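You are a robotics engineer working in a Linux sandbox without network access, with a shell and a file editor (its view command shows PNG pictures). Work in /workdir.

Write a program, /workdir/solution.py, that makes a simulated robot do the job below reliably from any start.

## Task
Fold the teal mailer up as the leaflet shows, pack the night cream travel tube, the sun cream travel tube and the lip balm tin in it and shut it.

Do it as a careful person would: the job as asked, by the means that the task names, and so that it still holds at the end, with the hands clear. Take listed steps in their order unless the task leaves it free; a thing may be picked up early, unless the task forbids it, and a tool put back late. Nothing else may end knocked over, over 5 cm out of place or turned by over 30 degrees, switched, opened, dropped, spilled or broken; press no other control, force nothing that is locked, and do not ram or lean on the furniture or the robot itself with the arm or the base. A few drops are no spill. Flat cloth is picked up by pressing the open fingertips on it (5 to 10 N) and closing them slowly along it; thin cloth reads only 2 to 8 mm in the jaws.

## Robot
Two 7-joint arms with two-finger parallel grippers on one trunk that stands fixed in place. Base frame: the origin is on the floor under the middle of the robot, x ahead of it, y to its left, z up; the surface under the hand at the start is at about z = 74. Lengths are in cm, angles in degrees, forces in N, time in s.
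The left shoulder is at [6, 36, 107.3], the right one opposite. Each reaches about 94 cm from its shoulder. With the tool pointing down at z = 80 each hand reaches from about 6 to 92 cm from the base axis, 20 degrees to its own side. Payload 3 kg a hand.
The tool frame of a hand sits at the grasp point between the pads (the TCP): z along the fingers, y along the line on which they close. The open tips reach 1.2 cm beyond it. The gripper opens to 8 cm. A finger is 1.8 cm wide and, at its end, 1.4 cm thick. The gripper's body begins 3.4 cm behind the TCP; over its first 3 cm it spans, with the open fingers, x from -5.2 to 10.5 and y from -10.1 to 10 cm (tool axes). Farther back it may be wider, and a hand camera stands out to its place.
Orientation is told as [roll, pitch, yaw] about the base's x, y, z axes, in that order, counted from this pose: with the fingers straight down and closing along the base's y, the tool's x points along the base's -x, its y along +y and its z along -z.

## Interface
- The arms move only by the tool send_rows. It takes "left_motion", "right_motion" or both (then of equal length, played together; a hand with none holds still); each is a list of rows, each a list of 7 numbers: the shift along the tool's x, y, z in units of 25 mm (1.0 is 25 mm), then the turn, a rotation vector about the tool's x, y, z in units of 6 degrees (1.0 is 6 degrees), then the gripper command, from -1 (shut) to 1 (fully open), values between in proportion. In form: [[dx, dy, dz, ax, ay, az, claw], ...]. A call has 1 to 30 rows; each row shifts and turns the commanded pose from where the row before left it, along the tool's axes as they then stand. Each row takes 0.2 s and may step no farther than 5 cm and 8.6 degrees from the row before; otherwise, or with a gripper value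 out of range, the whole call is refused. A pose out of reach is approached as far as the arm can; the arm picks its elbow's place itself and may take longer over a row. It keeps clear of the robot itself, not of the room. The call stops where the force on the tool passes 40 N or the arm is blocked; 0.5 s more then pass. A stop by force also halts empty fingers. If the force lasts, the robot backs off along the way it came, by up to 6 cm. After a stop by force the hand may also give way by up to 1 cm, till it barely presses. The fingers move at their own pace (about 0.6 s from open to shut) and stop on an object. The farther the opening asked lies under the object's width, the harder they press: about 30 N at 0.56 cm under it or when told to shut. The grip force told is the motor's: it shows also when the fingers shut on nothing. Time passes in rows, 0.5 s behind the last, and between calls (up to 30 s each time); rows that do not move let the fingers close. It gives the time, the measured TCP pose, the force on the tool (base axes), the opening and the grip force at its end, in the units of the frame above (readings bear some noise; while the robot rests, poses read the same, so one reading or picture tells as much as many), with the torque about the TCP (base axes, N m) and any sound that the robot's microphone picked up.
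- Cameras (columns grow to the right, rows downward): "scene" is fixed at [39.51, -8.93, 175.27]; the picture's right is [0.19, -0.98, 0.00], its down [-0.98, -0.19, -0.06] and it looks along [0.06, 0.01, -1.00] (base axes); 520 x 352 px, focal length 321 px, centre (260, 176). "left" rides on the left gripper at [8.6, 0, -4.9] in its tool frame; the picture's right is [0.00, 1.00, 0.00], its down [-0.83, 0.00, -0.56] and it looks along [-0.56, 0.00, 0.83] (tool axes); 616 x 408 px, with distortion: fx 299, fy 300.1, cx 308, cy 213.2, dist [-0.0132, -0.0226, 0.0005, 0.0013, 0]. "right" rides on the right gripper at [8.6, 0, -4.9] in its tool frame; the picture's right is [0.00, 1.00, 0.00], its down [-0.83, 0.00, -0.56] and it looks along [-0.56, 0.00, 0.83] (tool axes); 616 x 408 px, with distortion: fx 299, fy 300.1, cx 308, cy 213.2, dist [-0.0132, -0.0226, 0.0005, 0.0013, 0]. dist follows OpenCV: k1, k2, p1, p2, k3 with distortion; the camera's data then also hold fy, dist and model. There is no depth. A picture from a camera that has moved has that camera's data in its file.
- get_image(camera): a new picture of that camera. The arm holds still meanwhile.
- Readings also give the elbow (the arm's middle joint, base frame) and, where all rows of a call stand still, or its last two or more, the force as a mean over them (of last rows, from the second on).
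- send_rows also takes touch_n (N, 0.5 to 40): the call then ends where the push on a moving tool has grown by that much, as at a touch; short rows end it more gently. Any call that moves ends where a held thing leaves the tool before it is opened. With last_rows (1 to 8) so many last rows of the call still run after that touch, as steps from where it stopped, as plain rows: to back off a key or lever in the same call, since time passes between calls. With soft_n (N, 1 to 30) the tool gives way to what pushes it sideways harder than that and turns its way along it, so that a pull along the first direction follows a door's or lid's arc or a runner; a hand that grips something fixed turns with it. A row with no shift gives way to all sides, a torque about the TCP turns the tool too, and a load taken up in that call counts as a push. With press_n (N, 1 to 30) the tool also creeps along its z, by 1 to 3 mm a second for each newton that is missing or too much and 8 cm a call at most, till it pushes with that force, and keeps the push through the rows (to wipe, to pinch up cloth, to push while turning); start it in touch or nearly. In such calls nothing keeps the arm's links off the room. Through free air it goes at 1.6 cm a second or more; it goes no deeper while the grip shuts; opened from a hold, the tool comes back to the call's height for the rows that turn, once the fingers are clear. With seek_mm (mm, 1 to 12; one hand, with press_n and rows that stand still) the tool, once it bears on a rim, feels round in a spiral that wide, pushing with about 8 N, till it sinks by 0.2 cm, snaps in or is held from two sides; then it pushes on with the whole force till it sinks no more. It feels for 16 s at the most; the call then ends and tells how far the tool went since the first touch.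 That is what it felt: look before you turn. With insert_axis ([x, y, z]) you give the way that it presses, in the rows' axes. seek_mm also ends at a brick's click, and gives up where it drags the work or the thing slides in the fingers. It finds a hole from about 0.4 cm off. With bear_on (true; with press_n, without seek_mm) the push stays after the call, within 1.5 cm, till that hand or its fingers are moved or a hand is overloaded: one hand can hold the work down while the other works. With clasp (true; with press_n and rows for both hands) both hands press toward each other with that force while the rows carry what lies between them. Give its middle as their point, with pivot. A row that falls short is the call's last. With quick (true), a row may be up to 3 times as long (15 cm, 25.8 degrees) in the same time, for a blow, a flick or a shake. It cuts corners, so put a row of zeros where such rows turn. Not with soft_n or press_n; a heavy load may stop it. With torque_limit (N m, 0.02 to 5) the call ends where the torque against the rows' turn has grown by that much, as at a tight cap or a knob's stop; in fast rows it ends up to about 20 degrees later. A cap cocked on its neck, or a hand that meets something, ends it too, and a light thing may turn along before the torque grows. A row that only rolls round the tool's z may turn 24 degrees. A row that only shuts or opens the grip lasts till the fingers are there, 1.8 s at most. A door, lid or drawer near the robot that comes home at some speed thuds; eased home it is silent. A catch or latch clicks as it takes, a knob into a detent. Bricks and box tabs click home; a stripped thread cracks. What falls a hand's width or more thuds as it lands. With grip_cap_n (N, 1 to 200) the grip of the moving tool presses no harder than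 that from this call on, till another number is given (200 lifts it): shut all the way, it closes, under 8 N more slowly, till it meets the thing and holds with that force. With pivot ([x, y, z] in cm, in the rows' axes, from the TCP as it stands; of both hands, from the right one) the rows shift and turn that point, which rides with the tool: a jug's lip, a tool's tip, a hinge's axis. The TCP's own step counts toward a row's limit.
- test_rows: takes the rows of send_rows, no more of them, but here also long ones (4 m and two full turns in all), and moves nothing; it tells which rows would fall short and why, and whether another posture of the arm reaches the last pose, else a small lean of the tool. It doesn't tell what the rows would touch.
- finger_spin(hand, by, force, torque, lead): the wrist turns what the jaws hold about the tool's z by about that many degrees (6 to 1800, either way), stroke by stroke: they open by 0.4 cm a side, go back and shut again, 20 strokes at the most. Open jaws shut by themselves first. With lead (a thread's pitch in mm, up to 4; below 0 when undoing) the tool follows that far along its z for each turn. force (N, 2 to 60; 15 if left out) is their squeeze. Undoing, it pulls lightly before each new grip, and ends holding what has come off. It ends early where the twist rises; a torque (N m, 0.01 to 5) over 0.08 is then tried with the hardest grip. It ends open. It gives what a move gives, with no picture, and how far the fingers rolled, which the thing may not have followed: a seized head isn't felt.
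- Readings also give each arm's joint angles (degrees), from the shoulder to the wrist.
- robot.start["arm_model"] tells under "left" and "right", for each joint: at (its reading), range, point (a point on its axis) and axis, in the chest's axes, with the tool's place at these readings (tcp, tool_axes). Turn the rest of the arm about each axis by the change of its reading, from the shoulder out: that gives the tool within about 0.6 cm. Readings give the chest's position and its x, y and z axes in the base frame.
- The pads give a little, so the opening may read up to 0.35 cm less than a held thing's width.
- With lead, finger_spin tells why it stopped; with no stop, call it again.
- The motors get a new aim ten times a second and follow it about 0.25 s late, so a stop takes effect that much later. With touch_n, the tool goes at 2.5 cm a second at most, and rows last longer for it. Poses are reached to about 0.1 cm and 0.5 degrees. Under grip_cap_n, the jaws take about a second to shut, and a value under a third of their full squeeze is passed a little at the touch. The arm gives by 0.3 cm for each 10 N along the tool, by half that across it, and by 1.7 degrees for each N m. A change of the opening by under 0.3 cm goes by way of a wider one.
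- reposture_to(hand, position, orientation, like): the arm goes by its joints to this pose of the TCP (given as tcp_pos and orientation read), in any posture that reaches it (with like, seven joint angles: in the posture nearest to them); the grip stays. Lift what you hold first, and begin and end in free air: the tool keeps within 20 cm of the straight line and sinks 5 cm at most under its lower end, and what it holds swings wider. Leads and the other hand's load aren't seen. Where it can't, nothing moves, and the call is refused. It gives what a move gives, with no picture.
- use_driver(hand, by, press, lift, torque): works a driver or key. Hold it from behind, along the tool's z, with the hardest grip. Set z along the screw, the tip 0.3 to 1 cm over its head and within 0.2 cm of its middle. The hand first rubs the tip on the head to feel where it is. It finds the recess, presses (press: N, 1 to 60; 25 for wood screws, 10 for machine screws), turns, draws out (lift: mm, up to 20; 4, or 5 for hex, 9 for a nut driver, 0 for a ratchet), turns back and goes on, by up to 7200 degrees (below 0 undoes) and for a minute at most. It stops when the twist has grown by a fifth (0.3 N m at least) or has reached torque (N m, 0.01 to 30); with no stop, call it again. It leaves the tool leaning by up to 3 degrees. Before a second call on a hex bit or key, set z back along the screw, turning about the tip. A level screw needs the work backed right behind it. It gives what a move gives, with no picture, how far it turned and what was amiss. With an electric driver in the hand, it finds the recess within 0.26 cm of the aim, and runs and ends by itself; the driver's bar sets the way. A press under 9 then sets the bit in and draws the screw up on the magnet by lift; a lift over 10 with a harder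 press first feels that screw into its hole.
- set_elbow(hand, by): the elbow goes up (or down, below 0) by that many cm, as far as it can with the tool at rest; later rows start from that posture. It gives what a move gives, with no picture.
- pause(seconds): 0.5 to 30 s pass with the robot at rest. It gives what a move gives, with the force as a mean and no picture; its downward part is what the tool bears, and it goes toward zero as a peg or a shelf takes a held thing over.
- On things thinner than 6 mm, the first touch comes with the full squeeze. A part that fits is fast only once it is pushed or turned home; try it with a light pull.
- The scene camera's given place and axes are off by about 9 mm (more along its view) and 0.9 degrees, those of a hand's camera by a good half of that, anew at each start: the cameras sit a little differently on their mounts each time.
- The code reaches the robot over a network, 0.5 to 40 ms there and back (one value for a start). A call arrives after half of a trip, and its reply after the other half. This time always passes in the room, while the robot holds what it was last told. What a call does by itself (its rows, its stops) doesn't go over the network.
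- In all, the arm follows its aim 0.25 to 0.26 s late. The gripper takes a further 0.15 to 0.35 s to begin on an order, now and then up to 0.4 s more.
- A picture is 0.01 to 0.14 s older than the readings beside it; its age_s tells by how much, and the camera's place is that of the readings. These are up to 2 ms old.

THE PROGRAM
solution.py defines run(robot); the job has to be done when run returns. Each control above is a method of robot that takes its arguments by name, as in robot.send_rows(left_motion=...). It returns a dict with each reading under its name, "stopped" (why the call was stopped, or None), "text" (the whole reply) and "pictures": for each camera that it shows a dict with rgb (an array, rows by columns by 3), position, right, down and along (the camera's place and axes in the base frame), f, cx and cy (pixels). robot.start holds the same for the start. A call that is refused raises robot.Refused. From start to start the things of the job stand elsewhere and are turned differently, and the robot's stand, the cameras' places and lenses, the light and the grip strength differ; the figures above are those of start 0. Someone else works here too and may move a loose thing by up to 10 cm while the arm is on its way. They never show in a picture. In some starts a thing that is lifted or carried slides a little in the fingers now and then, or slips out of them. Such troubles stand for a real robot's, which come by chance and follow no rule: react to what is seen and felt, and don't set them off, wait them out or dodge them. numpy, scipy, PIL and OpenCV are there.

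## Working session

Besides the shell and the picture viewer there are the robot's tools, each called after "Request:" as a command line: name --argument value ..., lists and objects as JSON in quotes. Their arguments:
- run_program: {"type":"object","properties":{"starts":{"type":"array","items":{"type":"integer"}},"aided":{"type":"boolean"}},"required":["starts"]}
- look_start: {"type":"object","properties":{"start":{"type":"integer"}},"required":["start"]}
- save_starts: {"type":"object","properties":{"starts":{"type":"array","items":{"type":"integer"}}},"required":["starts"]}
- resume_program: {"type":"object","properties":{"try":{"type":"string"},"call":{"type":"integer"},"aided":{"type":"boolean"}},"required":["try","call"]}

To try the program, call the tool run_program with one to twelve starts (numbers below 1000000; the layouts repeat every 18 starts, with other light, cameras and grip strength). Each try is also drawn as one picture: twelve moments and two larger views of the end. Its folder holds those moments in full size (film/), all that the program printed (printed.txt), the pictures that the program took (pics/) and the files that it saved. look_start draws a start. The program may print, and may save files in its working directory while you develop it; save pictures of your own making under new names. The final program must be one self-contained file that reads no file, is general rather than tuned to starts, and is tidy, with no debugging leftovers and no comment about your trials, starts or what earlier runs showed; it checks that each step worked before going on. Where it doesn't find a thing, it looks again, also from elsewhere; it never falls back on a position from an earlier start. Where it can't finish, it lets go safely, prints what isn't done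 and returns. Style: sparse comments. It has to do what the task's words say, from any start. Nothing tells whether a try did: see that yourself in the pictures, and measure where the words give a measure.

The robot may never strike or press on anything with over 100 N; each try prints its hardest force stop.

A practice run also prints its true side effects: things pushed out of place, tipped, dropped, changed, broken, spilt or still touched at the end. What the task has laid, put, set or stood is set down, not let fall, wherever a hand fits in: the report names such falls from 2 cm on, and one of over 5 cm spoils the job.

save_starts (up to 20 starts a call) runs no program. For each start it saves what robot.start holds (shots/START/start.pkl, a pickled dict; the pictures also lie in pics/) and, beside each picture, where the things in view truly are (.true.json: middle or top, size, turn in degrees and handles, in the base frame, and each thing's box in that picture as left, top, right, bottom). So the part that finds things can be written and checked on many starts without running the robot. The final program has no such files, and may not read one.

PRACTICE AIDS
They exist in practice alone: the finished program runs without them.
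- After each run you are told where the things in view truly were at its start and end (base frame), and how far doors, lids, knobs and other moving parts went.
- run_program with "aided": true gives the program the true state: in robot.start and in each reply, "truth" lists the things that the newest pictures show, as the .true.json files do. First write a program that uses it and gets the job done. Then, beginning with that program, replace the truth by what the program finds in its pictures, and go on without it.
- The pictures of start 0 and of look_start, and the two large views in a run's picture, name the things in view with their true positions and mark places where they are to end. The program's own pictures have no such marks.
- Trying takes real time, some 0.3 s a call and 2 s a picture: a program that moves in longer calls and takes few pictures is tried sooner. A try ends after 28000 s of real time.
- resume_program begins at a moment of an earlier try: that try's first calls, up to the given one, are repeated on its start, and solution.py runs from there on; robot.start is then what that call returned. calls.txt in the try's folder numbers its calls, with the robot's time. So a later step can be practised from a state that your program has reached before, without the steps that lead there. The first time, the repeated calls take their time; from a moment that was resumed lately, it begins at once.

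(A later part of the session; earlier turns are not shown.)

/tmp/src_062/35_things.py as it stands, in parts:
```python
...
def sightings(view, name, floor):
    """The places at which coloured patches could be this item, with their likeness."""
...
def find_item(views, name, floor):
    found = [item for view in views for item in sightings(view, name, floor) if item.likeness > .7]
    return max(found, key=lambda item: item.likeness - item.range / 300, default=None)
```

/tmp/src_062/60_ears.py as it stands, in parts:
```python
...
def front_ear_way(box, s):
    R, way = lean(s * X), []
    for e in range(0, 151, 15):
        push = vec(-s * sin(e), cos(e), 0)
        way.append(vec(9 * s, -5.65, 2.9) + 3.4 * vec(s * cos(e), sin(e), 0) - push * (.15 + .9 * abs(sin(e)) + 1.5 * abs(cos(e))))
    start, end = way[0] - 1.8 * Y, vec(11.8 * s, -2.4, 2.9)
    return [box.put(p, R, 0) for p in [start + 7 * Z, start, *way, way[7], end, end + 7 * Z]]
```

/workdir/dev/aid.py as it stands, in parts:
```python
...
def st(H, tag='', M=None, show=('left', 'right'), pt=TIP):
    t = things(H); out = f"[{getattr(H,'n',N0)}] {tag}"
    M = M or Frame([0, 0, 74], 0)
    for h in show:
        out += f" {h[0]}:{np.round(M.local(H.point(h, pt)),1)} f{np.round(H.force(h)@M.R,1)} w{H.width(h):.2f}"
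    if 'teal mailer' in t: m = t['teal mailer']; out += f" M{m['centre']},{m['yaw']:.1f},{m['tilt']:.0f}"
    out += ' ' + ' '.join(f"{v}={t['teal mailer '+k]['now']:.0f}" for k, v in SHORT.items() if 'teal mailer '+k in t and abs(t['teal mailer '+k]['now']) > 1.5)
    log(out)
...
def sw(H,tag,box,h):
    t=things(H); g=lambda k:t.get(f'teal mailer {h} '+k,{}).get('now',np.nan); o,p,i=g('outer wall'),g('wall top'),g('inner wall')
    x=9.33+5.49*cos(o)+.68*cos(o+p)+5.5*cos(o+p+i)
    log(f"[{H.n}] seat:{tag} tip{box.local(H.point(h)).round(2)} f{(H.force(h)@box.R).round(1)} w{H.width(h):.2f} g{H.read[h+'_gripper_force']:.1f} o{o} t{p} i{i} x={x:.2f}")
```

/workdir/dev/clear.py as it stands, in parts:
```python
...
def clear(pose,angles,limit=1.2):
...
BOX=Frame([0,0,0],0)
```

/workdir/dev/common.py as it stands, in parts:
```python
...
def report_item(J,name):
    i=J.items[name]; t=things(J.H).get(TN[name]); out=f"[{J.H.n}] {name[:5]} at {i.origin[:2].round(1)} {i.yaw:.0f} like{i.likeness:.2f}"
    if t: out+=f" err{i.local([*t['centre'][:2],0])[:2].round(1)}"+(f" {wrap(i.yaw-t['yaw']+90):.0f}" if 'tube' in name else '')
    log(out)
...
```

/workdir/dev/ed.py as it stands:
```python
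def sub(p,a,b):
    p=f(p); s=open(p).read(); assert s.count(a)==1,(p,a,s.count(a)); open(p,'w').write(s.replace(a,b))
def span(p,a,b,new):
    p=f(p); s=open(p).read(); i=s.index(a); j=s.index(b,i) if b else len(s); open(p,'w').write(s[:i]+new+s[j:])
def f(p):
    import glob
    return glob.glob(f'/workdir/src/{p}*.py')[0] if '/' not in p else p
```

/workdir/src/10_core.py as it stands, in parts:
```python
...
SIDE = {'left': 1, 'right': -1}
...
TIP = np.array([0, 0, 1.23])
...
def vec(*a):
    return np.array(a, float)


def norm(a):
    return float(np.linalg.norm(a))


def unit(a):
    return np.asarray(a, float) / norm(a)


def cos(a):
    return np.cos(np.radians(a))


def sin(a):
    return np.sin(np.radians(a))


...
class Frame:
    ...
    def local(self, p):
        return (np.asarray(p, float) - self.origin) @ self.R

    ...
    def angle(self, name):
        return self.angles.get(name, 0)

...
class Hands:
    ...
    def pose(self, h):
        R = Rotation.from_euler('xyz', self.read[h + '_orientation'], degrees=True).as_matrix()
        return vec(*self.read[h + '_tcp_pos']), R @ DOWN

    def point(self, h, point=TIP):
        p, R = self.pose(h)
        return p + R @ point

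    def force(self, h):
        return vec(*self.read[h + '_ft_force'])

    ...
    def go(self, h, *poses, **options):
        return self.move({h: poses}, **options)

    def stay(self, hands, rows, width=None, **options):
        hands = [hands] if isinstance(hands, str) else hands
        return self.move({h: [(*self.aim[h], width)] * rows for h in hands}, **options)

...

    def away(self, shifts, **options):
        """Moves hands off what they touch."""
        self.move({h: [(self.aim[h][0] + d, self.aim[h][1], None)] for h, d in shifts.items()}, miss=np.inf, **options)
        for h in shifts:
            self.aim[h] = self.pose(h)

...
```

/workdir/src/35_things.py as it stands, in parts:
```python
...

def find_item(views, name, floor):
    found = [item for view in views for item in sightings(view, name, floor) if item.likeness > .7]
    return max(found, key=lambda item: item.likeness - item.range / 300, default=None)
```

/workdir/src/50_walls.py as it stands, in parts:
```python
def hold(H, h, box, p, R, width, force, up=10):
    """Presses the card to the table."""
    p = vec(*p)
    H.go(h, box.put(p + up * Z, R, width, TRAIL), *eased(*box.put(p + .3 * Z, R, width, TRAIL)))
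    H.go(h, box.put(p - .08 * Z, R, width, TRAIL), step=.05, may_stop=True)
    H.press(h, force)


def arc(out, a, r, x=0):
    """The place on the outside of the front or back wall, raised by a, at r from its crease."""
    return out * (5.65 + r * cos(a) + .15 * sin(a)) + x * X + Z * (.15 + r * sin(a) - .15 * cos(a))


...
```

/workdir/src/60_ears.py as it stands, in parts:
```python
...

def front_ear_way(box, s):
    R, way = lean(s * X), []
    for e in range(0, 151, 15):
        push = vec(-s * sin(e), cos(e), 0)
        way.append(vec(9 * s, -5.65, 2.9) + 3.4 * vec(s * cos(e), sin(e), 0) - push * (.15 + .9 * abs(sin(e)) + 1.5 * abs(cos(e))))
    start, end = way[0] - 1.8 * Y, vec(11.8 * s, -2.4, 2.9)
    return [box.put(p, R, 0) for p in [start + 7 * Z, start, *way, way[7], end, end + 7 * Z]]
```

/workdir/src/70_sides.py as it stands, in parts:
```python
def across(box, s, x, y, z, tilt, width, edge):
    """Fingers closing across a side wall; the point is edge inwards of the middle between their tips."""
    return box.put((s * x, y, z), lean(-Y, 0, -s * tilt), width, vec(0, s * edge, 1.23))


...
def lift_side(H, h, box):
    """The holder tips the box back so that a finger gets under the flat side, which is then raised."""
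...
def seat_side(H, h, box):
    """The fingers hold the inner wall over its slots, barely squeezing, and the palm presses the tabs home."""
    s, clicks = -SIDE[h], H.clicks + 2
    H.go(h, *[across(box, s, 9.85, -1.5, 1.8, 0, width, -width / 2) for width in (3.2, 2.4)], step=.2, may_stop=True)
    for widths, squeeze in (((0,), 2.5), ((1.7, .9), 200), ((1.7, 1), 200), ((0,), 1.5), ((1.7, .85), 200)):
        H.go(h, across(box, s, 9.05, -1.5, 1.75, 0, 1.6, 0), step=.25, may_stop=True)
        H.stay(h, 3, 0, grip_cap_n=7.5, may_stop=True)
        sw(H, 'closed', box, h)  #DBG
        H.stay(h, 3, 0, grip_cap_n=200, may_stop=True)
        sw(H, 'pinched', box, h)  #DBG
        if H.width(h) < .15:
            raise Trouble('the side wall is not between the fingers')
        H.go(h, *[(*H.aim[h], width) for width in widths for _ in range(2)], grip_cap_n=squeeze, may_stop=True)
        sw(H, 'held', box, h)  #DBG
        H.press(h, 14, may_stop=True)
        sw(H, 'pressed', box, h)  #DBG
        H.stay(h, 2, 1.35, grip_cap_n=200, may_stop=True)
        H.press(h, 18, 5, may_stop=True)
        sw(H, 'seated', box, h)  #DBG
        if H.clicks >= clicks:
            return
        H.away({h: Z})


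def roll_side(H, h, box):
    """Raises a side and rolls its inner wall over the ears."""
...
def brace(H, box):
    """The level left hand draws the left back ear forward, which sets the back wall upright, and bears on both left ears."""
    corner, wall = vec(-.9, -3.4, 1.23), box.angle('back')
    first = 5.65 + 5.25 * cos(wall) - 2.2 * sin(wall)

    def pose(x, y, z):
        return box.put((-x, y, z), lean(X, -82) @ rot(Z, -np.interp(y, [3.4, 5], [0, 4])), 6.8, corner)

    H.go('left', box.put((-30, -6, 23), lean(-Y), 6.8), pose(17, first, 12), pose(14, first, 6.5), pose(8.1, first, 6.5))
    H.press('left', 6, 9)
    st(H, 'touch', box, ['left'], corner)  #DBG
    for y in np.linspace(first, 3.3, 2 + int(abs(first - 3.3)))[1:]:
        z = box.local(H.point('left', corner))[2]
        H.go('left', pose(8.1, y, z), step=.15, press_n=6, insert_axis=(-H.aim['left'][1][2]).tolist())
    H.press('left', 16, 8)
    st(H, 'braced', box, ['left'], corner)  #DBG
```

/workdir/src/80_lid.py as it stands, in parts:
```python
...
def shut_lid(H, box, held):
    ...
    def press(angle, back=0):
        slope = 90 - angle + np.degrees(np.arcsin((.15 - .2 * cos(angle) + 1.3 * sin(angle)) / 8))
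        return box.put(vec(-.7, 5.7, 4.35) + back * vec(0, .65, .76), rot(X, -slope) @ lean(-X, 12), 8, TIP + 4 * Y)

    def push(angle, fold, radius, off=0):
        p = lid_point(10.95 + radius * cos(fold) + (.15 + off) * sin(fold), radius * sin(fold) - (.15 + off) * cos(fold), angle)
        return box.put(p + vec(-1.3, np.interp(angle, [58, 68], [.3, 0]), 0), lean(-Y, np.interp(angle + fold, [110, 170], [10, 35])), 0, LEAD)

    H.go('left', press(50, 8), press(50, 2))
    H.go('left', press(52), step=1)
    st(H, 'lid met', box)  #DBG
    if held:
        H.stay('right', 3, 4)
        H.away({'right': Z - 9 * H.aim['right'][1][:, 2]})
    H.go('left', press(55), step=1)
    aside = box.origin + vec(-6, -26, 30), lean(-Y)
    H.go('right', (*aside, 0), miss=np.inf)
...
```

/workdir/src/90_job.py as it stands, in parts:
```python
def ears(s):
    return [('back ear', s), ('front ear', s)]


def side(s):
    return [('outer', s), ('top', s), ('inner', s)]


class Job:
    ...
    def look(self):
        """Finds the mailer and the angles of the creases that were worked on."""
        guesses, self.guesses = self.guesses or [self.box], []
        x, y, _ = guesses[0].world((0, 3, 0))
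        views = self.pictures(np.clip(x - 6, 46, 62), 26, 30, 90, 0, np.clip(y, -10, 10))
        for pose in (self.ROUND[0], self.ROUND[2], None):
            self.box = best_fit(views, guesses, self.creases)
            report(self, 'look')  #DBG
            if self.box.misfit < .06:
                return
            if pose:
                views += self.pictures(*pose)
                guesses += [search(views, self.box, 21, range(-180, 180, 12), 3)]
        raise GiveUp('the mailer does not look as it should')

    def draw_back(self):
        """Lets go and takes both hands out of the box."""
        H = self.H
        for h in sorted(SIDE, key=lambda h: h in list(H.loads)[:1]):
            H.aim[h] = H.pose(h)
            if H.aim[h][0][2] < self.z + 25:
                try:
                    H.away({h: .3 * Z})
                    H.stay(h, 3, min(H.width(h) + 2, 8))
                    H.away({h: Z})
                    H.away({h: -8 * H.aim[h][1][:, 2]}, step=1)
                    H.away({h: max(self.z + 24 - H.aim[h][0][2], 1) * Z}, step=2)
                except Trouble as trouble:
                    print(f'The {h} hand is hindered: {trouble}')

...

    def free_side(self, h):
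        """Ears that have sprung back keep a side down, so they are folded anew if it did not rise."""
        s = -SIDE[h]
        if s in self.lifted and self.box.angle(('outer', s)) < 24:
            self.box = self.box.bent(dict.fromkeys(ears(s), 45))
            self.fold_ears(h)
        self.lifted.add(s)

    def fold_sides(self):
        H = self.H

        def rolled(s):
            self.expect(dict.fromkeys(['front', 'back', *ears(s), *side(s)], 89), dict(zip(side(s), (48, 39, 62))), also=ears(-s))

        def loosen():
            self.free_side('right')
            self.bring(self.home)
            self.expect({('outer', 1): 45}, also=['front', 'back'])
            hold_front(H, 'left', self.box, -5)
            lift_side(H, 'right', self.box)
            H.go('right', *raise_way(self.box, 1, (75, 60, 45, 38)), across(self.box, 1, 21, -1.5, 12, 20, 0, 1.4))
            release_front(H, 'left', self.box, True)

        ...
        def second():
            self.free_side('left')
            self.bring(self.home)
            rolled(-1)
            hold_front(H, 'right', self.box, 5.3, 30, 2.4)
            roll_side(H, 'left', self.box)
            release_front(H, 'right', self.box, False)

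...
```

```bash
cd /workdir && cat > /tmp/e.py <<'EOF'
exec(open('dev/ed.py').read())
span('60','def front_ear_way',None,'''def front_ear_way(box, s):
    """The shut fingers sweep the ear round almost to the front wall and keep it there a while."""
    way = [vec(9, -5.65) + 3.4 * vec(cos(e), sin(e)) + vec(sin(e), -cos(e)) * (.15 + 1.4 * abs(sin(e)) + .9 * abs(cos(e))) for e in range(0, 166, 15)]
    start, end = way[0] - (0, 1.8), vec(11.8, -2.4)
    low = [across(box, s, *p, 2.9, 25, 0, 0) for p in (start, *way, *[way[-1]] * 12, way[9], way[7], end)]
    return [across(box, s, *start, 9.9, 25, 0, 0), *low, across(box, s, *end, 9.9, 25, 0, 0)]
''')
span('10','    def stay(','    def away(','''    def stay(self, h, rows, width=None, may_stop=False, **options):
        """Rows that stand still; if a jolt ends them, they are played again."""
        for last in (False, False, True):
            if self.go(h, *[(*self.aim[h], width)] * rows, may_stop=may_stop or not last, **options):
                return

    def pressing(self, h, force):
        """Options for a push straight down; the arm gives twice as much along the tool as across it."""
        return {'press_n': force, 'insert_axis': unit(-self.aim[h][1][2] * (1, 1, 2)).tolist()}

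    def press(self, h, force, rows=7, may_stop=False):
        """The push stays until the hand is moved, and is renewed if a jolt ends it."""
        self.stay(h, rows, may_stop=may_stop, **self.pressing(h, force))
        self.loads[h] = force

''')
sub('50','''    H.press(h, force)


def arc''','''    H.press(h, force)
    st(H, 'pressed', box, [h])  #DBG
    H.go(h, (H.aim[h][0] + .017 * H.force(h) * (1, 1, 0), H.aim[h][1], None), may_stop=True, **H.pressing(h, force))
    H.press(h, force, 2)


def arc''')
span('70','    for y in np.linspace(first, 3.3','    H.press(\'left\', 16, 8)','''    for y in (*np.linspace(first, 3.1, 2 + int(abs(first - 3.1)))[1:], 3.45):
        z = box.local(H.point('left', corner))[2]
        H.go('left', pose(8.1, y, z), step=.15, **H.pressing('left', 6))
        st(H, 'drawn', box, ['left'], corner)  #DBG
''')
sub('70','''which sets the back wall upright, and bears on both left ears."""''','''which sets the back wall upright, and bears on both left ears.

    It eases back at the end, as a wall that leans in blocks the side."""''')
sub('70',"(((0,), 2.5), ((1.7, .9), 200), ((1.7, 1), 200), ((0,), 1.5), ((1.7, .85), 200))","(((0,), 2.5), ((1.7, .95), 200), ((0,), 1.5))")
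sub('70','''        if H.clicks >= clicks:
            return
''','''        if H.clicks >= clicks:
            H.press(h, 20, 4, may_stop=True)
            sw(H, 'home', box, h)  #DBG
            return
''')
sub('80',"H.go('left', press(50, 8), press(50, 2))","H.go('left', press(64, 8), press(50, 2))")
span('35','def find_item',None,'''def find_item(views, name, floor):
    found = [item for view in views for item in sightings(view, name, floor) if item.likeness > .77 and item.origin[0] < 84]
    return max(found, key=lambda item: item.likeness - item.range / 300, default=None)
''')
span('90','    def free_side','    def fold_sides','''    def free_side(self, h):
        """A front ear that has sprung back keeps its side down, so it is swept anew if the side did not rise."""
        s = -SIDE[h]
        if s in self.lifted and self.box.angle(('outer', s)) < 24:
            self.H.go(h, *front_ear_way(self.box, s), step=1.5)
        self.lifted.add(s)

''')
sub('90',"            self.free_side('right')\n","")
sub('90',"            self.free_side('left')\n","")
sub('90',"            lift_side(H, 'right', self.box)\n","            self.free_side('right')\n            lift_side(H, 'right', self.box)\n")
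sub('90',"            roll_side(H, 'left', self.box)\n","            self.free_side('left')\n            roll_side(H, 'left', self.box)\n")
sub('90','''            if self.box.misfit < .06:
                return
''','''            if self.box.misfit < .06:
                return self.follow_items(views)
''')
sub('90','''    def draw_back(self):''','''    def follow_items(self, views):
        for name in self.items.keys() - self.packed:
            seen = find_item(views, name, self.z)
            if seen and 1.5 < norm(seen.origin - self.items[name].origin) < 20:
                self.items[name] = seen
                report_item(self, name)  #DBG

    def draw_back(self):''')
EOF
python3 /tmp/e.py && grep -n "stay(" src/*.py | grep -v "def " | cut -c1-150 && dev/b && cat dev/mock.py | head -40 && python3 dev/mock.py 2>&1 | tail -5
cat > /tmp/c.py <<'EOF'
exec(open('dev/clear.py').read())
for B,name in((62,'B62'),(90,'B90')):
    print(name)
    for i,p in enumerate(front_ear_way(BOX,-1)):
        if 14<i<26: continue
        print(i,BOX.local(p[0]+p[1]@TIP),clear(p,{'front':89,'back':B,('back ear',-1):85,('front ear',-1):min(max((i-2)*15,0),165) if i<26 else 85},.8))
EOF
python3 /tmp/c.py
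```

```text
src/10_core.py:222:        self.stay(h, rows, may_stop=may_stop, **self.pressing(h, force))
src/50_walls.py:42:    H.stay(h, 4, 0)
src/50_walls.py:68:    H.stay(h, 3, 4)
src/50_walls.py:101:        H.stay('left', 3, 4)
src/50_walls.py:108:    H.stay('right', 14)
src/70_sides.py:42:        H.stay(h, 3, 0, grip_cap_n=7.5, may_stop=True)
src/70_sides.py:44:        H.stay(h, 3, 0, grip_cap_n=200, may_stop=True)
src/70_sides.py:52:        H.stay(h, 2, 1.35, grip_cap_n=200, may_stop=True)
src/70_sides.py:81:        H.stay(h, 2, 4, grip_cap_n=200, may_stop=True)
src/80_lid.py:20:    H.stay(h, 5)
src/80_lid.py:34:    H.stay('right', 4, 0)
src/80_lid.py:56:        H.stay('right', 3, 4)
src/90_job.py:103:                    H.stay(h, 3, min(H.width(h) + 2, 8))
src/90_job.py:178:        H.stay(h, 5, 0)
src/90_job.py:197:        H.stay(h, 3, 7)
src/90_job.py:345:                H.stay(h, 3, H.width(h) + .9)
import sys,pickle,re,copy,os
os.makedirs('/tmp/mock',exist_ok=True); os.chdir('/tmp/mock')
import glob
src=''.join(open(f).read() for f in sorted(glob.glob('/workdir/src/*.py')))
src='\n'.join(l for l in src.split('\n') if not l.rstrip().endswith('#DBG'))
exec(src)
class Mock:
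    class Refused(Exception): pass
    def __init__(s):
        s.start=pickle.load(open('/workdir/shots/0/start.pkl','rb')); s.r=dict(s.start); s.t=0; s.hold=None
        s.P={h:(vec(*s.r[h+'_tcp_pos']),DOWN.copy()) for h in SIDE}
    def out(s):
        for h,(p,R) in s.P.items():
            s.r[h+'_tcp_pos']=p.tolist(); s.r[h+'_orientation']=Rotation.from_matrix(R@DOWN).as_euler('xyz',degrees=True).tolist()
        s.r['stopped']=None; s.r['text']=''; s.r['time_s']=s.t; return dict(s.r)
    def send_rows(s,left_motion=None,right_motion=None,**o):
        for h,m in (('left',left_motion),('right',right_motion)):
            for r in m or []:
                assert norm(r[:3])*2.5<=5.001 and norm(r[3:6])*6<=8.6,(r)
                p,R=s.P[h]; s.P[h]=p+R@np.array(r[:3])*2.5,R@from_rotvec(np.array(r[3:6])*6)
                s.r[h+'_gripper_width']=max((r[6]+1)*4,s.hold or .3)
        s.t+=.5+.2*len(left_motion or right_motion); return s.out()
    def reposture_to(s,hand,position,orientation,like):
        s.P[hand]=vec(*position),Rotation.from_euler('xyz',orientation,degrees=True).as_matrix()@DOWN; return s.out()
    def get_image(s,camera):
        d=dict(s.start['pictures'][camera]); p,R=s.P[camera]; d['position']=p+R@CAMERA_AT
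        for k,a in zip(('right','down','along'),(R@CAMERA_AXES).T): d[k]=a
        return dict(pictures={camera:d},text='',stopped=None)
if __name__=='__main__':
    M=Mock(); J=Job(M); J.box=J.home=Frame((54,0,74),-90,dict(front=89,back=89)); J.look=lambda:None
    J.items={n:Frame((55,y,74),180) for n,y in zip(SLOTS,(40,-40,50))}; J.find=lambda n,v=():J.items[n]
    def once(what,done,act,tries=4):
        if what=='moving the mailer': return
        done(); t=M.t; act(); print(what,round(M.t-t))
    J.until=once; J.bring=lambda *a:None
    for h in SIDE: J.fold_ears(h)
    J.fold_sides()
    for n in SLOTS: M.hold=ITEMS[n][2]; J.pack(n)
    M.hold=None
    for h in SIDE: J.fold_wing(h)
packing the sun cream tube 23
packing the night cream tube 26
the left wing 30
the right wing 27
the lid 35
B62
0 [-12.4  -8.5   9.9] 
1 [-12.4  -8.5   2.9] 
2 [-12.4  -6.7   2.9] f-1/front ear-1:-1.9 f+1/front ear-1:-1.7
3 [-12.6  -6.1   2.9] f-1/front ear-1:-1.8 f+1/front ear-1:0.3
4 [-12.8  -5.4   2.9] f-1/front ear-1:-1.6 f+1/front ear-1:0.7
5 [-12.7  -4.5   2.9] f-1/front ear-1:-1.4
6 [-12.3  -3.6   2.9] f-1/front ear-1:0.1
7 [-11.6  -2.8   2.9] f-1/front ear-1:0.1
8 [-10.6  -2.3   2.9] f-1/front ear-1:0.1
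9 [-9.8 -1.9  2.9] f-1/front ear-1:0.1
10 [-8.9 -1.8  2.9] f-1/front ear-1:0.1
11 [-7.9 -2.   2.9] f-1/front ear-1:0.1
12 [-6.9 -2.5  2.9] f-1/front ear-1:0.1 f+1/front ear-1:0.7
13 [-6.1 -3.4  2.9] f-1/front ear-1:0.1 f+1/front ear-1:0.4
14 [-6.1 -3.4  2.9] f-1/front ear-1:0.1 f+1/front ear-1:0.4
26 [-7.9 -2.   2.9] f+1/front ear-1:-2.2 f-1/front ear-1:0.1
27 [-9.8 -1.9  2.9] f-1/front ear-1:-1.9 f+1/front ear-1:0.2
28 [-11.8  -2.4   2.9] 
29 [-11.8  -2.4   9.9] 
B90
0 [-12.4  -8.5   9.9] 
1 [-12.4  -8.5   2.9] 
2 [-12.4  -6.7   2.9] f-1/front ear-1:-1.9 f+1/front ear-1:-1.7
3 [-12.6  -6.1   2.9] f-1/front ear-1:-1.8 f+1/front ear-1:0.3
4 [-12.8  -5.4   2.9] f-1/front ear-1:-1.6 f+1/front ear-1:0.7
5 [-12.7  -4.5   2.9] f-1/front ear-1:-1.4
6 [-12.3  -3.6   2.9] f-1/front ear-1:0.1
7 [-11.6  -2.8   2.9] f-1/front ear-1:0.1
8 [-10.6  -2.3   2.9] f-1/front ear-1:0.1
9 [-9.8 -1.9  2.9] f-1/front ear-1:0.1
10 [-8.9 -1.8  2.9] f-1/front ear-1:0.1
11 [-7.9 -2.   2.9] f-1/front ear-1:0.1
12 [-6.9 -2.5  2.9] f-1/front ear-1:0.1 f+1/front ear-1:0.7
13 [-6.1 -3.4  2.9] f-1/front ear-1:0.1 f+1/front ear-1:0.4
14 [-6.1 -3.4  2.9] f-1/front ear-1:0.1 f+1/front ear-1:0.4
26 [-7.9 -2.   2.9] f+1/front ear-1:-2.2 f-1/front ear-1:0.1
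27 [-9.8 -1.9  2.9] f-1/front ear-1:-1.9 f+1/front ear-1:0.2
28 [-11.8  -2.4   2.9] 
29 [-11.8  -2.4   9.9] 
```

Request:
run_program --starts '[20,35,32,26,36,37,39,42,45,46,47,48]' --aided true

```text
start 20: the program ran to its end; ended at 164 s after 88 calls; force stops 0; side effects: gift box front is still touched; gift box does not stay where it was left; picture: runs/067_start20/film.png
truly, at the start (base frame, cm): teal mailer middle [56.7, -0.3, 74.1], turned -131.0 degrees; night cream travel tube middle [56.6, 28.2, 74.8], turned -70.0 degrees; teal mailer inside top [57.0, -0.6, 74.3], turned -131.0 degrees; sun cream travel tube middle [51.0, -27.1, 74.8], turned -108.0 degrees; lip balm tin middle [76.7, -36.7, 74.9], turned 120.0 degrees; teal mailer right lid wing middle [62.6, -19.1, 74.1], turned to 0.0 degrees (shut 90.0, open 0.0); teal mailer left front ear middle [58.1, 13.7, 74.1], turned to -0.0 degrees (shut 90.0, open 0.0); teal mailer left outer wall middle [64.7, 8.8, 74.1], turned to -0.0 degrees (shut 90.0, open 0.0); teal mailer left wall top middle [66.8, 11.1, 74.1], turned to 0.0 degrees (shut 90.0, open 0.0); teal mailer left inner wall middle [68.8, 13.4, 74.1], turned to 0.0 degrees (shut 90.0, open 0.0); teal mailer right back ear middle [55.4, -14.4, 74.1], turned to 0.0 degrees (shut 90.0, open 0.0); teal mailer front wall middle [50.5, 5.2, 74.1], turned to 0.0 degrees (shut 90.0, open 0.0); teal mailer left back ear middle [70.5, 2.8, 74.1], turned to 0.0 degrees (shut 90.0, open 0.0); teal mailer tuck flap middle [75.2, -16.5, 74.1], turned to -0.0 degrees (shut 90.0, open 0.0); teal mailer right inner wall middle [44.7, -14.0, 74.1], turned to 0.0 degrees (shut 90.0, open 0.0); teal mailer lid middle [69.3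, -11.3, 74.1], turned to -0.0 degrees (shut 90.0, open 0.0)
truly, at the end (base frame, cm): teal mailer middle [57.8, 15.7, 96.0], turned -180.0 degrees; night cream travel tube middle [55.4, 37.1, 74.8], turned -88.0 degrees; teal mailer inside top [57.8, 15.4, 95.8], turned -180.0 degrees; sun cream travel tube middle [54.9, -37.1, 74.8], turned -91.0 degrees; teal mailer front wall middle [57.9, 17.8, 103.2], turned to 58.1 degrees (shut 90.0, open 0.0); teal mailer left front ear middle [69.4, 17.9, 103.0], turned to -0.8 degrees (shut 90.0, open 0.0); teal mailer right front ear middle [46.4, 17.8, 103.2], turned to -0.8 degrees (shut 90.0, open 0.0); teal mailer left outer wall middle [69.9, 15.7, 96.0], turned to 0.4 degrees (shut 90.0, open 0.0); teal mailer right outer wall middle [45.7, 15.7, 96.1], turned to 0.1 degrees (shut 90.0, open 0.0); teal mailer right wall top middle [42.7, 15.7, 96.1], turned to 0.0 degrees (shut 90.0, open 0.0); teal mailer back wall middle [57.8, 10.9, 89.1], turned to 0.9 degrees (shut 90.0, open 0.0); teal mailer left inner wall middle [76.1, 15.7, 95.9], turned to 0.0 degrees (shut 90.0, open 0.0); teal mailer right inner wall middle [39.6, 15.7, 96.1], turned to 0.0 degrees (shut 90.0, open 0.0); teal mailer left back ear middle [69.3, 11.0, 89.1], turned to 0.4 degrees (shut 90.0, open 0.0); teal mailer right back ear middle [46.3, 11.0, 89.3], turned to 0.1 degrees (shut 90.0, open 0.0); teal mailer lid middle [57.8, 6.1, 82.4], turned to 1.2 degrees (shut 90.0, open 0.0)
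truly, parts that move: teal mailer right lid wing turns from 90 (shut) to 0 (open) degrees: 0 at the start, 0 to 0 on the way, -0 at the end; teal mailer left front ear turns from 90 (shut) to 0 (open) degrees: -0 at the start, -0.8 to -0 on the way, -0.8 at the end; teal mailer left outer wall turns from 90 (shut) to 0 (open) degrees: -0 at the start, -0 to 0.4 on the way, 0.4 at the end; teal mailer left wall top turns from 90 (shut) to 0 (open) degrees: 0 at the start, 0 to 0 on the way, -0 at the end; teal mailer left inner wall turns from 90 (shut) to 0 (open) degrees: 0 at the start, 0 to 0 on the way, 0 at the end; teal mailer right back ear turns from 90 (shut) to 0 (open) degrees: 0 at the start, 0 to 0.1 on the way, 0.1 at the end; teal mailer front wall turns from 90 (shut) to 0 (open) degrees: 0 at the start, 0 to 134.7 on the way, 58.1 at the end; teal mailer left back ear turns from 90 (shut) to 0 (open) degrees: 0 at the start, 0 to 0.4 on the way, 0.4 at the end
Stopped: the mailer does not look as it should. Not done: folding the mailer, packing the lip balm tin, packing the sun cream tube, packing the night cream tube, shutting the lid.

start 35: the program ran to its end; ended at 830 s after 426 calls; force stops 1, the hardest at 40 N; side effects: none; picture: runs/067_start35/film.png
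truly, at the start (base frame, cm): teal mailer middle [67.4, 6.3, 74.1], turned 69.0 degrees; night cream travel tube middle [52.3, 33.8, 74.8], turned -76.0 degrees; teal mailer inside top [67.0, 6.4, 74.3], turned 69.0 degrees; sun cream travel tube middle [48.8, -27.1, 74.8], turned -89.0 degrees; lip balm tin middle [60.2, -28.1, 74.9], turned -25.0 degrees; teal mailer right lid wing middle [55.3, 21.7, 74.1], turned to 0.0 degrees (shut 90.0, open 0.0); teal mailer right back ear middle [63.7, 19.9, 74.1], turned to 0.0 degrees (shut 90.0, open 0.0); teal mailer right inner wall middle [73.8, 23.3, 74.1], turned to 0.0 degrees (shut 90.0, open 0.0); teal mailer right wall top middle [72.7, 20.5, 74.1], turned to 0.0 degrees (shut 90.0, open 0.0); teal mailer lid middle [51.8, 12.1, 74.1], turned to -0.0 degrees (shut 90.0, open 0.0); teal mailer right outer wall middle [71.7, 17.6, 74.1], turned to -0.0 degrees (shut 90.0, open 0.0); teal mailer tuck flap middle [44.5, 14.9, 74.1], turned to -0.0 degrees (shut 90.0, open 0.0); teal mailer back wall middle [59.5, 9.2, 74.1], turned to -0.0 degrees (shut 90.0, open 0.0); teal mailer left inner wall middle [61.0, -10.8, 74.1], turned to 0.0 degrees (shut 90.0, open 0.0); teal mailer left wall top middle [62.1, -7.9, 74.1], turned to 0.0 degrees (shut 90.0, open 0.0); teal mailer right front ear middle [79.2, 14.1, 74.1], turned to -0.0 degrees (shut 90.0, open 0.0)
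truly, at the end (base frame, cm): teal mailer right wall top middle [53.7, -9.1, 79.7], turned to 86.8 degrees (shut 90.0, open 0.0); teal mailer left wall top middle [53.2, 9.0, 79.7], turned to 88.9 degrees (shut 90.0, open 0.0); teal mailer right outer wall middle [53.7, -9.4, 76.9], turned to 89.5 degrees (shut 90.0, open 0.0); teal mailer left outer wall middle [53.2, 9.3, 76.9], turned to 89.5 degrees (shut 90.0, open 0.0); teal mailer right lid wing middle [53.6, -8.0, 77.6], turned to 96.1 degrees (shut 90.0, open 0.0); teal mailer left lid wing middle [53.2, 8.0, 77.6], turned to 95.0 degrees (shut 90.0, open 0.0); teal mailer right inner wall middle [53.7, -8.7, 77.0], turned to 92.5 degrees (shut 90.0, open 0.0); teal mailer left inner wall middle [53.2, 8.6, 77.0], turned to 90.4 degrees (shut 90.0, open 0.0); teal mailer lid middle [53.5, -0.1, 79.6], turned to 89.1 degrees (shut 90.0, open 0.0); teal mailer front wall middle [47.8, -0.2, 76.9], turned to 89.0 degrees (shut 90.0, open 0.0); teal mailer back wall middle [59.1, 0.1, 76.9], turned to 91.4 degrees (shut 90.0, open 0.0)
truly, parts that move: teal mailer right lid wing turns from 90 (shut) to 0 (open) degrees: 0 at the start, 0 to 172 on the way, 96.1 at the end; teal mailer right back ear turns from 90 (shut) to 0 (open) degrees: 0 at the start, -0.2 to 91.7 on the way, 89.5 at the end; teal mailer right inner wall turns from 90 (shut) to 0 (open) degrees: 0 at the start, -0.2 to 109 on the way, 92.5 at the end; teal mailer right wall top turns from 90 (shut) to 0 (open) degrees: 0 at the start, -0.3 to 88.6 on the way, 86.8 at the end; teal mailer lid turns from 90 (shut) to 0 (open) degrees: -0 at the start, -1.5 to 89.1 on the way, 89.1 at the end; teal mailer right outer wall turns from 90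 (shut) to 0 (open) degrees: -0 at the start, -0 to 90.6 on the way, 89.5 at the end; teal mailer tuck flap turns from 90 (shut) to 0 (open) degrees: -0 at the start, -0.5 to 119 on the way, 90.4 at the end; teal mailer back wall turns from 90 (shut) to 0 (open) degrees: -0 at the start, -0.3 to 125.8 on the way, 91.4 at the end
Trouble with the right ears: stopped in row 4 (left hand): the force on the tool passed its limit at 40 N (the readings are from after the stop); the commanded pose is now the measured one
The mailer is folded, packed and shut.

start 32: the program ran to its end; ended at 884 s after 443 calls; force stops 4, the hardest at 44 N; side effects: none; picture: runs/067_start32/film.png
truly, at the start (base frame, cm): teal mailer middle [61.5, -6.7, 74.1], turned 47.0 degrees; night cream travel tube middle [70.6, 33.6, 74.8], turned -106.0 degrees; teal mailer inside top [61.2, -6.4, 74.3], turned 47.0 degrees; sun cream travel tube middle [70.1, -22.7, 74.8], turned -88.0 degrees; lip balm tin middle [62.2, -37.3, 74.9], turned -138.0 degrees; teal mailer left inner wall middle [49.1, -20.0, 74.1], turned to 0.0 degrees (shut 90.0, open 0.0); teal mailer left wall top middle [51.2, -17.8, 74.1], turned to 0.0 degrees (shut 90.0, open 0.0); teal mailer right back ear middle [63.3, 7.4, 74.1], turned to 0.0 degrees (shut 90.0, open 0.0); teal mailer right lid wing middle [56.2, 12.2, 74.1], turned to 0.0 degrees (shut 90.0, open 0.0); teal mailer left outer wall middle [53.3, -15.5, 74.1], turned to -0.0 degrees (shut 90.0, open 0.0); teal mailer left front ear middle [59.7, -20.7, 74.1], turned to -0.0 degrees (shut 90.0, open 0.0); teal mailer right inner wall middle [74.0, 6.6, 74.1], turned to 0.0 degrees (shut 90.0, open 0.0); teal mailer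 right wall top middle [71.9, 4.4, 74.1], turned to 0.0 degrees (shut 90.0, open 0.0); teal mailer right outer wall middle [69.8, 2.2, 74.1], turned to -0.0 degrees (shut 90.0, open 0.0); teal mailer left back ear middle [47.7, -9.4, 74.1], turned to 0.0 degrees (shut 90.0, open 0.0); teal mailer lid middle [49.4, 4.7, 74.1], turned to -0.0 degrees (shut 90.0, open 0.0)
truly, at the end (base frame, cm): teal mailer middle [58.5, -7.8, 74.1], turned -92.0 degrees; night cream travel tube middle [58.7, -3.9, 75.1], turned -91.0 degrees; teal mailer inside top [58.9, -7.8, 74.3], turned -92.0 degrees; sun cream travel tube middle [58.5, -12.1, 75.1], turned -91.0 degrees; lip balm tin middle [61.5, -8.2, 75.2], turned -179.0 degrees; teal mailer right lid wing middle [59.3, -15.9, 83.4], turned to 94.7 degrees (shut 90.0, open 0.0); teal mailer tuck flap middle [59.7, -7.9, 91.2], turned to -59.8 degrees (shut 90.0, open 0.0); teal mailer right wall top middle [58.1, -16.8, 79.7], turned to 81.6 degrees (shut 90.0, open 0.0); teal mailer left lid wing middle [59.9, 0.1, 83.4], turned to 96.1 degrees (shut 90.0, open 0.0); teal mailer right outer wall middle [58.1, -17.2, 76.9], turned to 89.5 degrees (shut 90.0, open 0.0); teal mailer right inner wall middle [58.2, -16.5, 77.0], turned to 97.6 degrees (shut 90.0, open 0.0); teal mailer lid middle [61.4, -7.9, 84.4], turned to 31.5 degrees (shut 90.0, open 0.0); teal mailer left wall top middle [58.8, 1.2, 79.7], turned to 88.3 degrees (shut 90.0, open 0.0); teal mailer left outer wall middle [58.8, 1.5, 76.9], turned to 89.5 degrees (shut 90.0, open 0.0); teal mailer left inner wall middle [58.8, 0.8, 77.0], turned to 91.0 degrees (shut 90.0, open 0.0); teal mailer front wall middle [52.8, -7.6, 76.9], turned to 90.2 degrees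 (shut 90.0, open 0.0)
truly, parts that move: teal mailer left inner wall turns from 90 (shut) to 0 (open) degrees: 0 at the start, -1.2 to 110.6 on the way, 91 at the end; teal mailer left wall top turns from 90 (shut) to 0 (open) degrees: 0 at the start, -1.6 to 90.5 on the way, 88.3 at the end; teal mailer right back ear turns from 90 (shut) to 0 (open) degrees: 0 at the start, 0 to 91.6 on the way, 89.5 at the end; teal mailer right lid wing turns from 90 (shut) to 0 (open) degrees: 0 at the start, 0 to 172 on the way, 94.7 at the end; teal mailer left outer wall turns from 90 (shut) to 0 (open) degrees: -0 at the start, -0.8 to 90.5 on the way, 89.5 at the end; teal mailer left front ear turns from 90 (shut) to 0 (open) degrees: -0 at the start, -1.3 to 165.4 on the way, 89.5 at the end; teal mailer right inner wall turns from 90 (shut) to 0 (open) degrees: 0 at the start, 0 to 111.8 on the way, 97.6 at the end; teal mailer right wall top turns from 90 (shut) to 0 (open) degrees: 0 at the start, 0 to 82.1 on the way, 81.6 at the end
Trouble with the lid: stopped in row 12 (left hand): the force on the tool passed its limit at 40 N (the readings are from after the stop); the commanded pose is now the measured one
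Trouble with the lid: stopped in row 13 (left hand): the force on the tool passed its limit at 44 N (the readings are from after the stop); the commanded pose is now the measured one
Trouble with the lid: stopped in row 14 (left hand): the force on the tool passed its limit at 40 N (the readings are from after the stop); the commanded pose is now the measured one
Stopped: the lid did not succeed. Not done: shutting the lid.

start 26: the program ran to its end; ended at 796 s after 410 calls; force stops 0; side effects: none; picture: runs/067_start26/film.png
truly, at the start (base frame, cm): teal mailer middle [62.6, 17.6, 74.1], turned 166.0 degrees; night cream travel tube middle [54.4, 35.0, 74.8], turned -84.0 degrees; teal mailer inside top [62.5, 17.2, 74.3], turned 166.0 degrees; sun cream travel tube middle [53.5, -25.0, 74.8], turned -98.0 degrees; lip balm tin middle [71.3, -32.4, 74.9], turned -176.0 degrees; teal mailer right front ear middle [53.5, 28.4, 74.1], turned to -0.0 degrees (shut 90.0, open 0.0); teal mailer front wall middle [64.6, 25.7, 74.1], turned to 0.0 degrees (shut 90.0, open 0.0); teal mailer right outer wall middle [50.9, 20.5, 74.1], turned to -0.0 degrees (shut 90.0, open 0.0); teal mailer tuck flap middle [56.7, -6.2, 74.1], turned to -0.0 degrees (shut 90.0, open 0.0); teal mailer right wall top middle [47.9, 21.3, 74.1], turned to 0.0 degrees (shut 90.0, open 0.0); teal mailer right inner wall middle [44.9, 22.0, 74.1], turned to 0.0 degrees (shut 90.0, open 0.0); teal mailer left lid wing middle [68.4, -1.1, 74.1], turned to 0.0 degrees (shut 90.0, open 0.0); teal mailer lid middle [58.6, 1.5, 74.1], turned to -0.0 degrees (shut 90.0, open 0.0); teal mailer right back ear middle [49.5, 12.4, 74.1], turned to 0.0 degrees (shut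 90.0, open 0.0); teal mailer left front ear middle [75.7, 22.9, 74.1], turned to -0.0 degrees (shut 90.0, open 0.0); teal mailer right lid wing middle [48.6, 3.8, 74.1], turned to 0.0 degrees (shut 90.0, open 0.0)
truly, at the end (base frame, cm): teal mailer left wall top middle [53.5, 9.7, 79.7], turned to 88.9 degrees (shut 90.0, open 0.0); teal mailer right wall top middle [53.4, -8.4, 79.7], turned to 86.0 degrees (shut 90.0, open 0.0); teal mailer left outer wall middle [53.5, 10.0, 76.9], turned to 89.5 degrees (shut 90.0, open 0.0); teal mailer right outer wall middle [53.4, -8.7, 76.9], turned to 89.5 degrees (shut 90.0, open 0.0); teal mailer left lid wing middle [53.5, 8.6, 77.4], turned to 96.4 degrees (shut 90.0, open 0.0); teal mailer left inner wall middle [53.5, 9.3, 77.0], turned to 90.4 degrees (shut 90.0, open 0.0); teal mailer right inner wall middle [53.4, -8.0, 77.0], turned to 93.2 degrees (shut 90.0, open 0.0); teal mailer right lid wing middle [53.4, -7.3, 77.4], turned to 95.8 degrees (shut 90.0, open 0.0); teal mailer lid middle [53.4, 0.6, 79.4], turned to 91.0 degrees (shut 90.0, open 0.0); teal mailer front wall middle [47.7, 0.7, 76.9], turned to 89.0 degrees (shut 90.0, open 0.0); teal mailer back wall middle [59.0, 0.6, 76.9], turned to 91.4 degrees (shut 90.0, open 0.0)
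truly, parts that move: teal mailer right front ear turns from 90 (shut) to 0 (open) degrees: -0 at the start, -0 to 162.2 on the way, 89.5 at the end; teal mailer front wall turns from 90 (shut) to 0 (open) degrees: 0 at the start, -0.1 to 133.5 on the way, 89 at the end; teal mailer right outer wall turns from 90 (shut) to 0 (open) degrees: -0 at the start, -0 to 90.5 on the way, 89.5 at the end; teal mailer tuck flap turns from 90 (shut) to 0 (open) degrees: -0 at the start, -0.3 to 117.5 on the way, 88.5 at the end; teal mailer right wall top turns from 90 (shut) to 0 (open) degrees: 0 at the start, 0 to 87.9 on the way, 86 at the end; teal mailer right inner wall turns from 90 (shut) to 0 (open) degrees: 0 at the start, 0 to 108.4 on the way, 93.2 at the end; teal mailer left lid wing turns from 90 (shut) to 0 (open) degrees: 0 at the start, -5 to 172 on the way, 96.4 at the end; teal mailer lid turns from 90 (shut) to 0 (open) degrees: -0 at the start, -1.6 to 91 on the way, 91 at the end
Trouble with packing the night cream tube: stopped in row 10 (left hand): the held thing left the tool; the commanded pose is now the measured one
The mailer is folded, packed and shut.

start 36: the program ran to its end; ended at 752 s after 374 calls; force stops 0; side effects: none; picture: runs/067_start36/film.png
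truly, at the start (base frame, cm): teal mailer middle [52.9, 2.0, 74.1], turned -128.0 degrees; night cream travel tube middle [56.4, 23.9, 74.8], turned -63.0 degrees; teal mailer inside top [53.2, 1.7, 74.3], turned -128.0 degrees; sun cream travel tube middle [41.7, -33.9, 74.8], turned -112.0 degrees; lip balm tin middle [53.5, -37.7, 74.9], turned 155.0 degrees; teal mailer left front ear middle [53.5, 16.1, 74.1], turned to -0.0 degrees (shut 90.0, open 0.0); teal mailer right lid wing middle [59.7, -16.4, 74.1], turned to 0.0 degrees (shut 90.0, open 0.0); teal mailer left outer wall middle [60.4, 11.5, 74.1], turned to -0.0 degrees (shut 90.0, open 0.0); teal mailer left wall top middle [62.3, 13.9, 74.1], turned to 0.0 degrees (shut 90.0, open 0.0); teal mailer left inner wall middle [64.2, 16.3, 74.1], turned to 0.0 degrees (shut 90.0, open 0.0); teal mailer front wall middle [46.3, 7.2, 74.1], turned to 0.0 degrees (shut 90.0, open 0.0); teal mailer left back ear middle [66.5, 5.8, 74.1], turned to 0.0 degrees (shut 90.0, open 0.0); teal mailer right back ear middle [52.3, -12.1, 74.1], turned to 0.0 degrees (shut 90.0, open 0.0); teal mailer tuck flap middle [72.1, -13.2, 74.1], turned to -0.0 degrees (shut 90.0, open 0.0); teal mailer lid middle [65.9, -8.3, 74.1], turned to -0.0 degrees (shut 90.0, open 0.0); teal mailer back wall middle [59.5, -3.2, 74.1], turned to -0.0 degrees (shut 90.0, open 0.0)
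truly, at the end (base frame, cm): teal mailer middle [54.2, 0.2, 74.1], turned -89.0 degrees; teal mailer right wall top middle [54.3, -8.8, 79.7], turned to 88.7 degrees (shut 90.0, open 0.0); teal mailer left wall top middle [54.1, 9.2, 79.7], turned to 89.3 degrees (shut 90.0, open 0.0); teal mailer right outer wall middle [54.3, -9.2, 76.9], turned to 89.5 degrees (shut 90.0, open 0.0); teal mailer right lid wing middle [54.3, -7.8, 77.4], turned to 95.2 degrees (shut 90.0, open 0.0); teal mailer right inner wall middle [54.3, -8.5, 77.0], turned to 90.5 degrees (shut 90.0, open 0.0); teal mailer left outer wall middle [54.1, 9.5, 76.9], turned to 89.5 degrees (shut 90.0, open 0.0); teal mailer left lid wing middle [54.1, 8.2, 77.4], turned to 94.8 degrees (shut 90.0, open 0.0); teal mailer left inner wall middle [54.1, 8.8, 77.0], turned to 90.0 degrees (shut 90.0, open 0.0); teal mailer lid middle [54.2, 0.2, 79.4], turned to 91.0 degrees (shut 90.0, open 0.0); teal mailer front wall middle [48.5, 0.1, 76.9], turned to 89.0 degrees (shut 90.0, open 0.0); teal mailer back wall middle [59.8, 0.2, 76.9], turned to 91.4 degrees (shut 90.0, open 0.0); mailer leaflet middle [88.8, -10.3, 87.3], turned -90.0 degrees
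truly, parts that move: teal mailer left front ear turns from 90 (shut) to 0 (open) degrees: -0 at the start, -0.9 to 167.6 on the way, 89.5 at the end; teal mailer right lid wing turns from 90 (shut) to 0 (open) degrees: 0 at the start, 0 to 172 on the way, 95.2 at the end; teal mailer left outer wall turns from 90 (shut) to 0 (open) degrees: -0 at the start, -0.3 to 90.5 on the way, 89.5 at the end; teal mailer left wall top turns from 90 (shut) to 0 (open) degrees: 0 at the start, 0 to 99 on the way, 89.3 at the end; teal mailer left inner wall turns from 90 (shut) to 0 (open) degrees: 0 at the start, 0 to 104.3 on the way, 90 at the end; teal mailer front wall turns from 90 (shut) to 0 (open) degrees: 0 at the start, 0 to 134.7 on the way, 89 at the end; teal mailer left back ear turns from 90 (shut) to 0 (open) degrees: 0 at the start, 0 to 90 on the way, 89.5 at the end; teal mailer right back ear turns from 90 (shut) to 0 (open) degrees: 0 at the start, 0 to 91.4 on the way, 89.5 at the end
Trouble with packing the sun cream tube: stopped in row 8 (right hand): the held thing left the tool; the commanded pose is now the measured one
The mailer is folded, packed and shut.

start 37: the program ran to its end; ended at 728 s after 362 calls; force stops 2, the hardest at 40 N; side effects: none; picture: runs/067_start37/film.png
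truly, at the start (base frame, cm): teal mailer middle [56.3, -0.6, 74.1], turned -65.0 degrees; night cream travel tube middle [54.1, 43.3, 74.8], turned -71.0 degrees; teal mailer inside top [56.7, -0.5, 74.3], turned -65.0 degrees; sun cream travel tube middle [52.2, -22.8, 74.8], turned -128.0 degrees; lip balm tin middle [74.7, -15.5, 74.9], turned -20.0 degrees; teal mailer right front ear middle [53.8, -14.6, 74.1], turned to -0.0 degrees (shut 90.0, open 0.0); teal mailer right inner wall middle [64.1, -17.1, 74.1], turned to 0.0 degrees (shut 90.0, open 0.0); teal mailer right wall top middle [62.8, -14.4, 74.1], turned to 0.0 degrees (shut 90.0, open 0.0); teal mailer right outer wall middle [61.5, -11.6, 74.1], turned to -0.0 degrees (shut 90.0, open 0.0); teal mailer left inner wall middle [48.5, 15.8, 74.1], turned to 0.0 degrees (shut 90.0, open 0.0); teal mailer left wall top middle [49.8, 13.1, 74.1], turned to 0.0 degrees (shut 90.0, open 0.0); teal mailer front wall middle [48.8, -4.2, 74.1], turned to 0.0 degrees (shut 90.0, open 0.0); teal mailer right back ear middle [68.7, -7.4, 74.1], turned to 0.0 degrees (shut 90.0, open 0.0); teal mailer left outer wall middle [51.1, 10.3, 74.1], turned to -0.0 degrees (shut 90.0, open 0.0); teal mailer left back ear middle [58.9, 13.3, 74.1], turned to 0.0 degrees (shut 90.0, open 0.0); teal mailer left front ear middle [43.9, 6.2, 74.1], turned to -0.0 degrees (shut 90.0, open 0.0)
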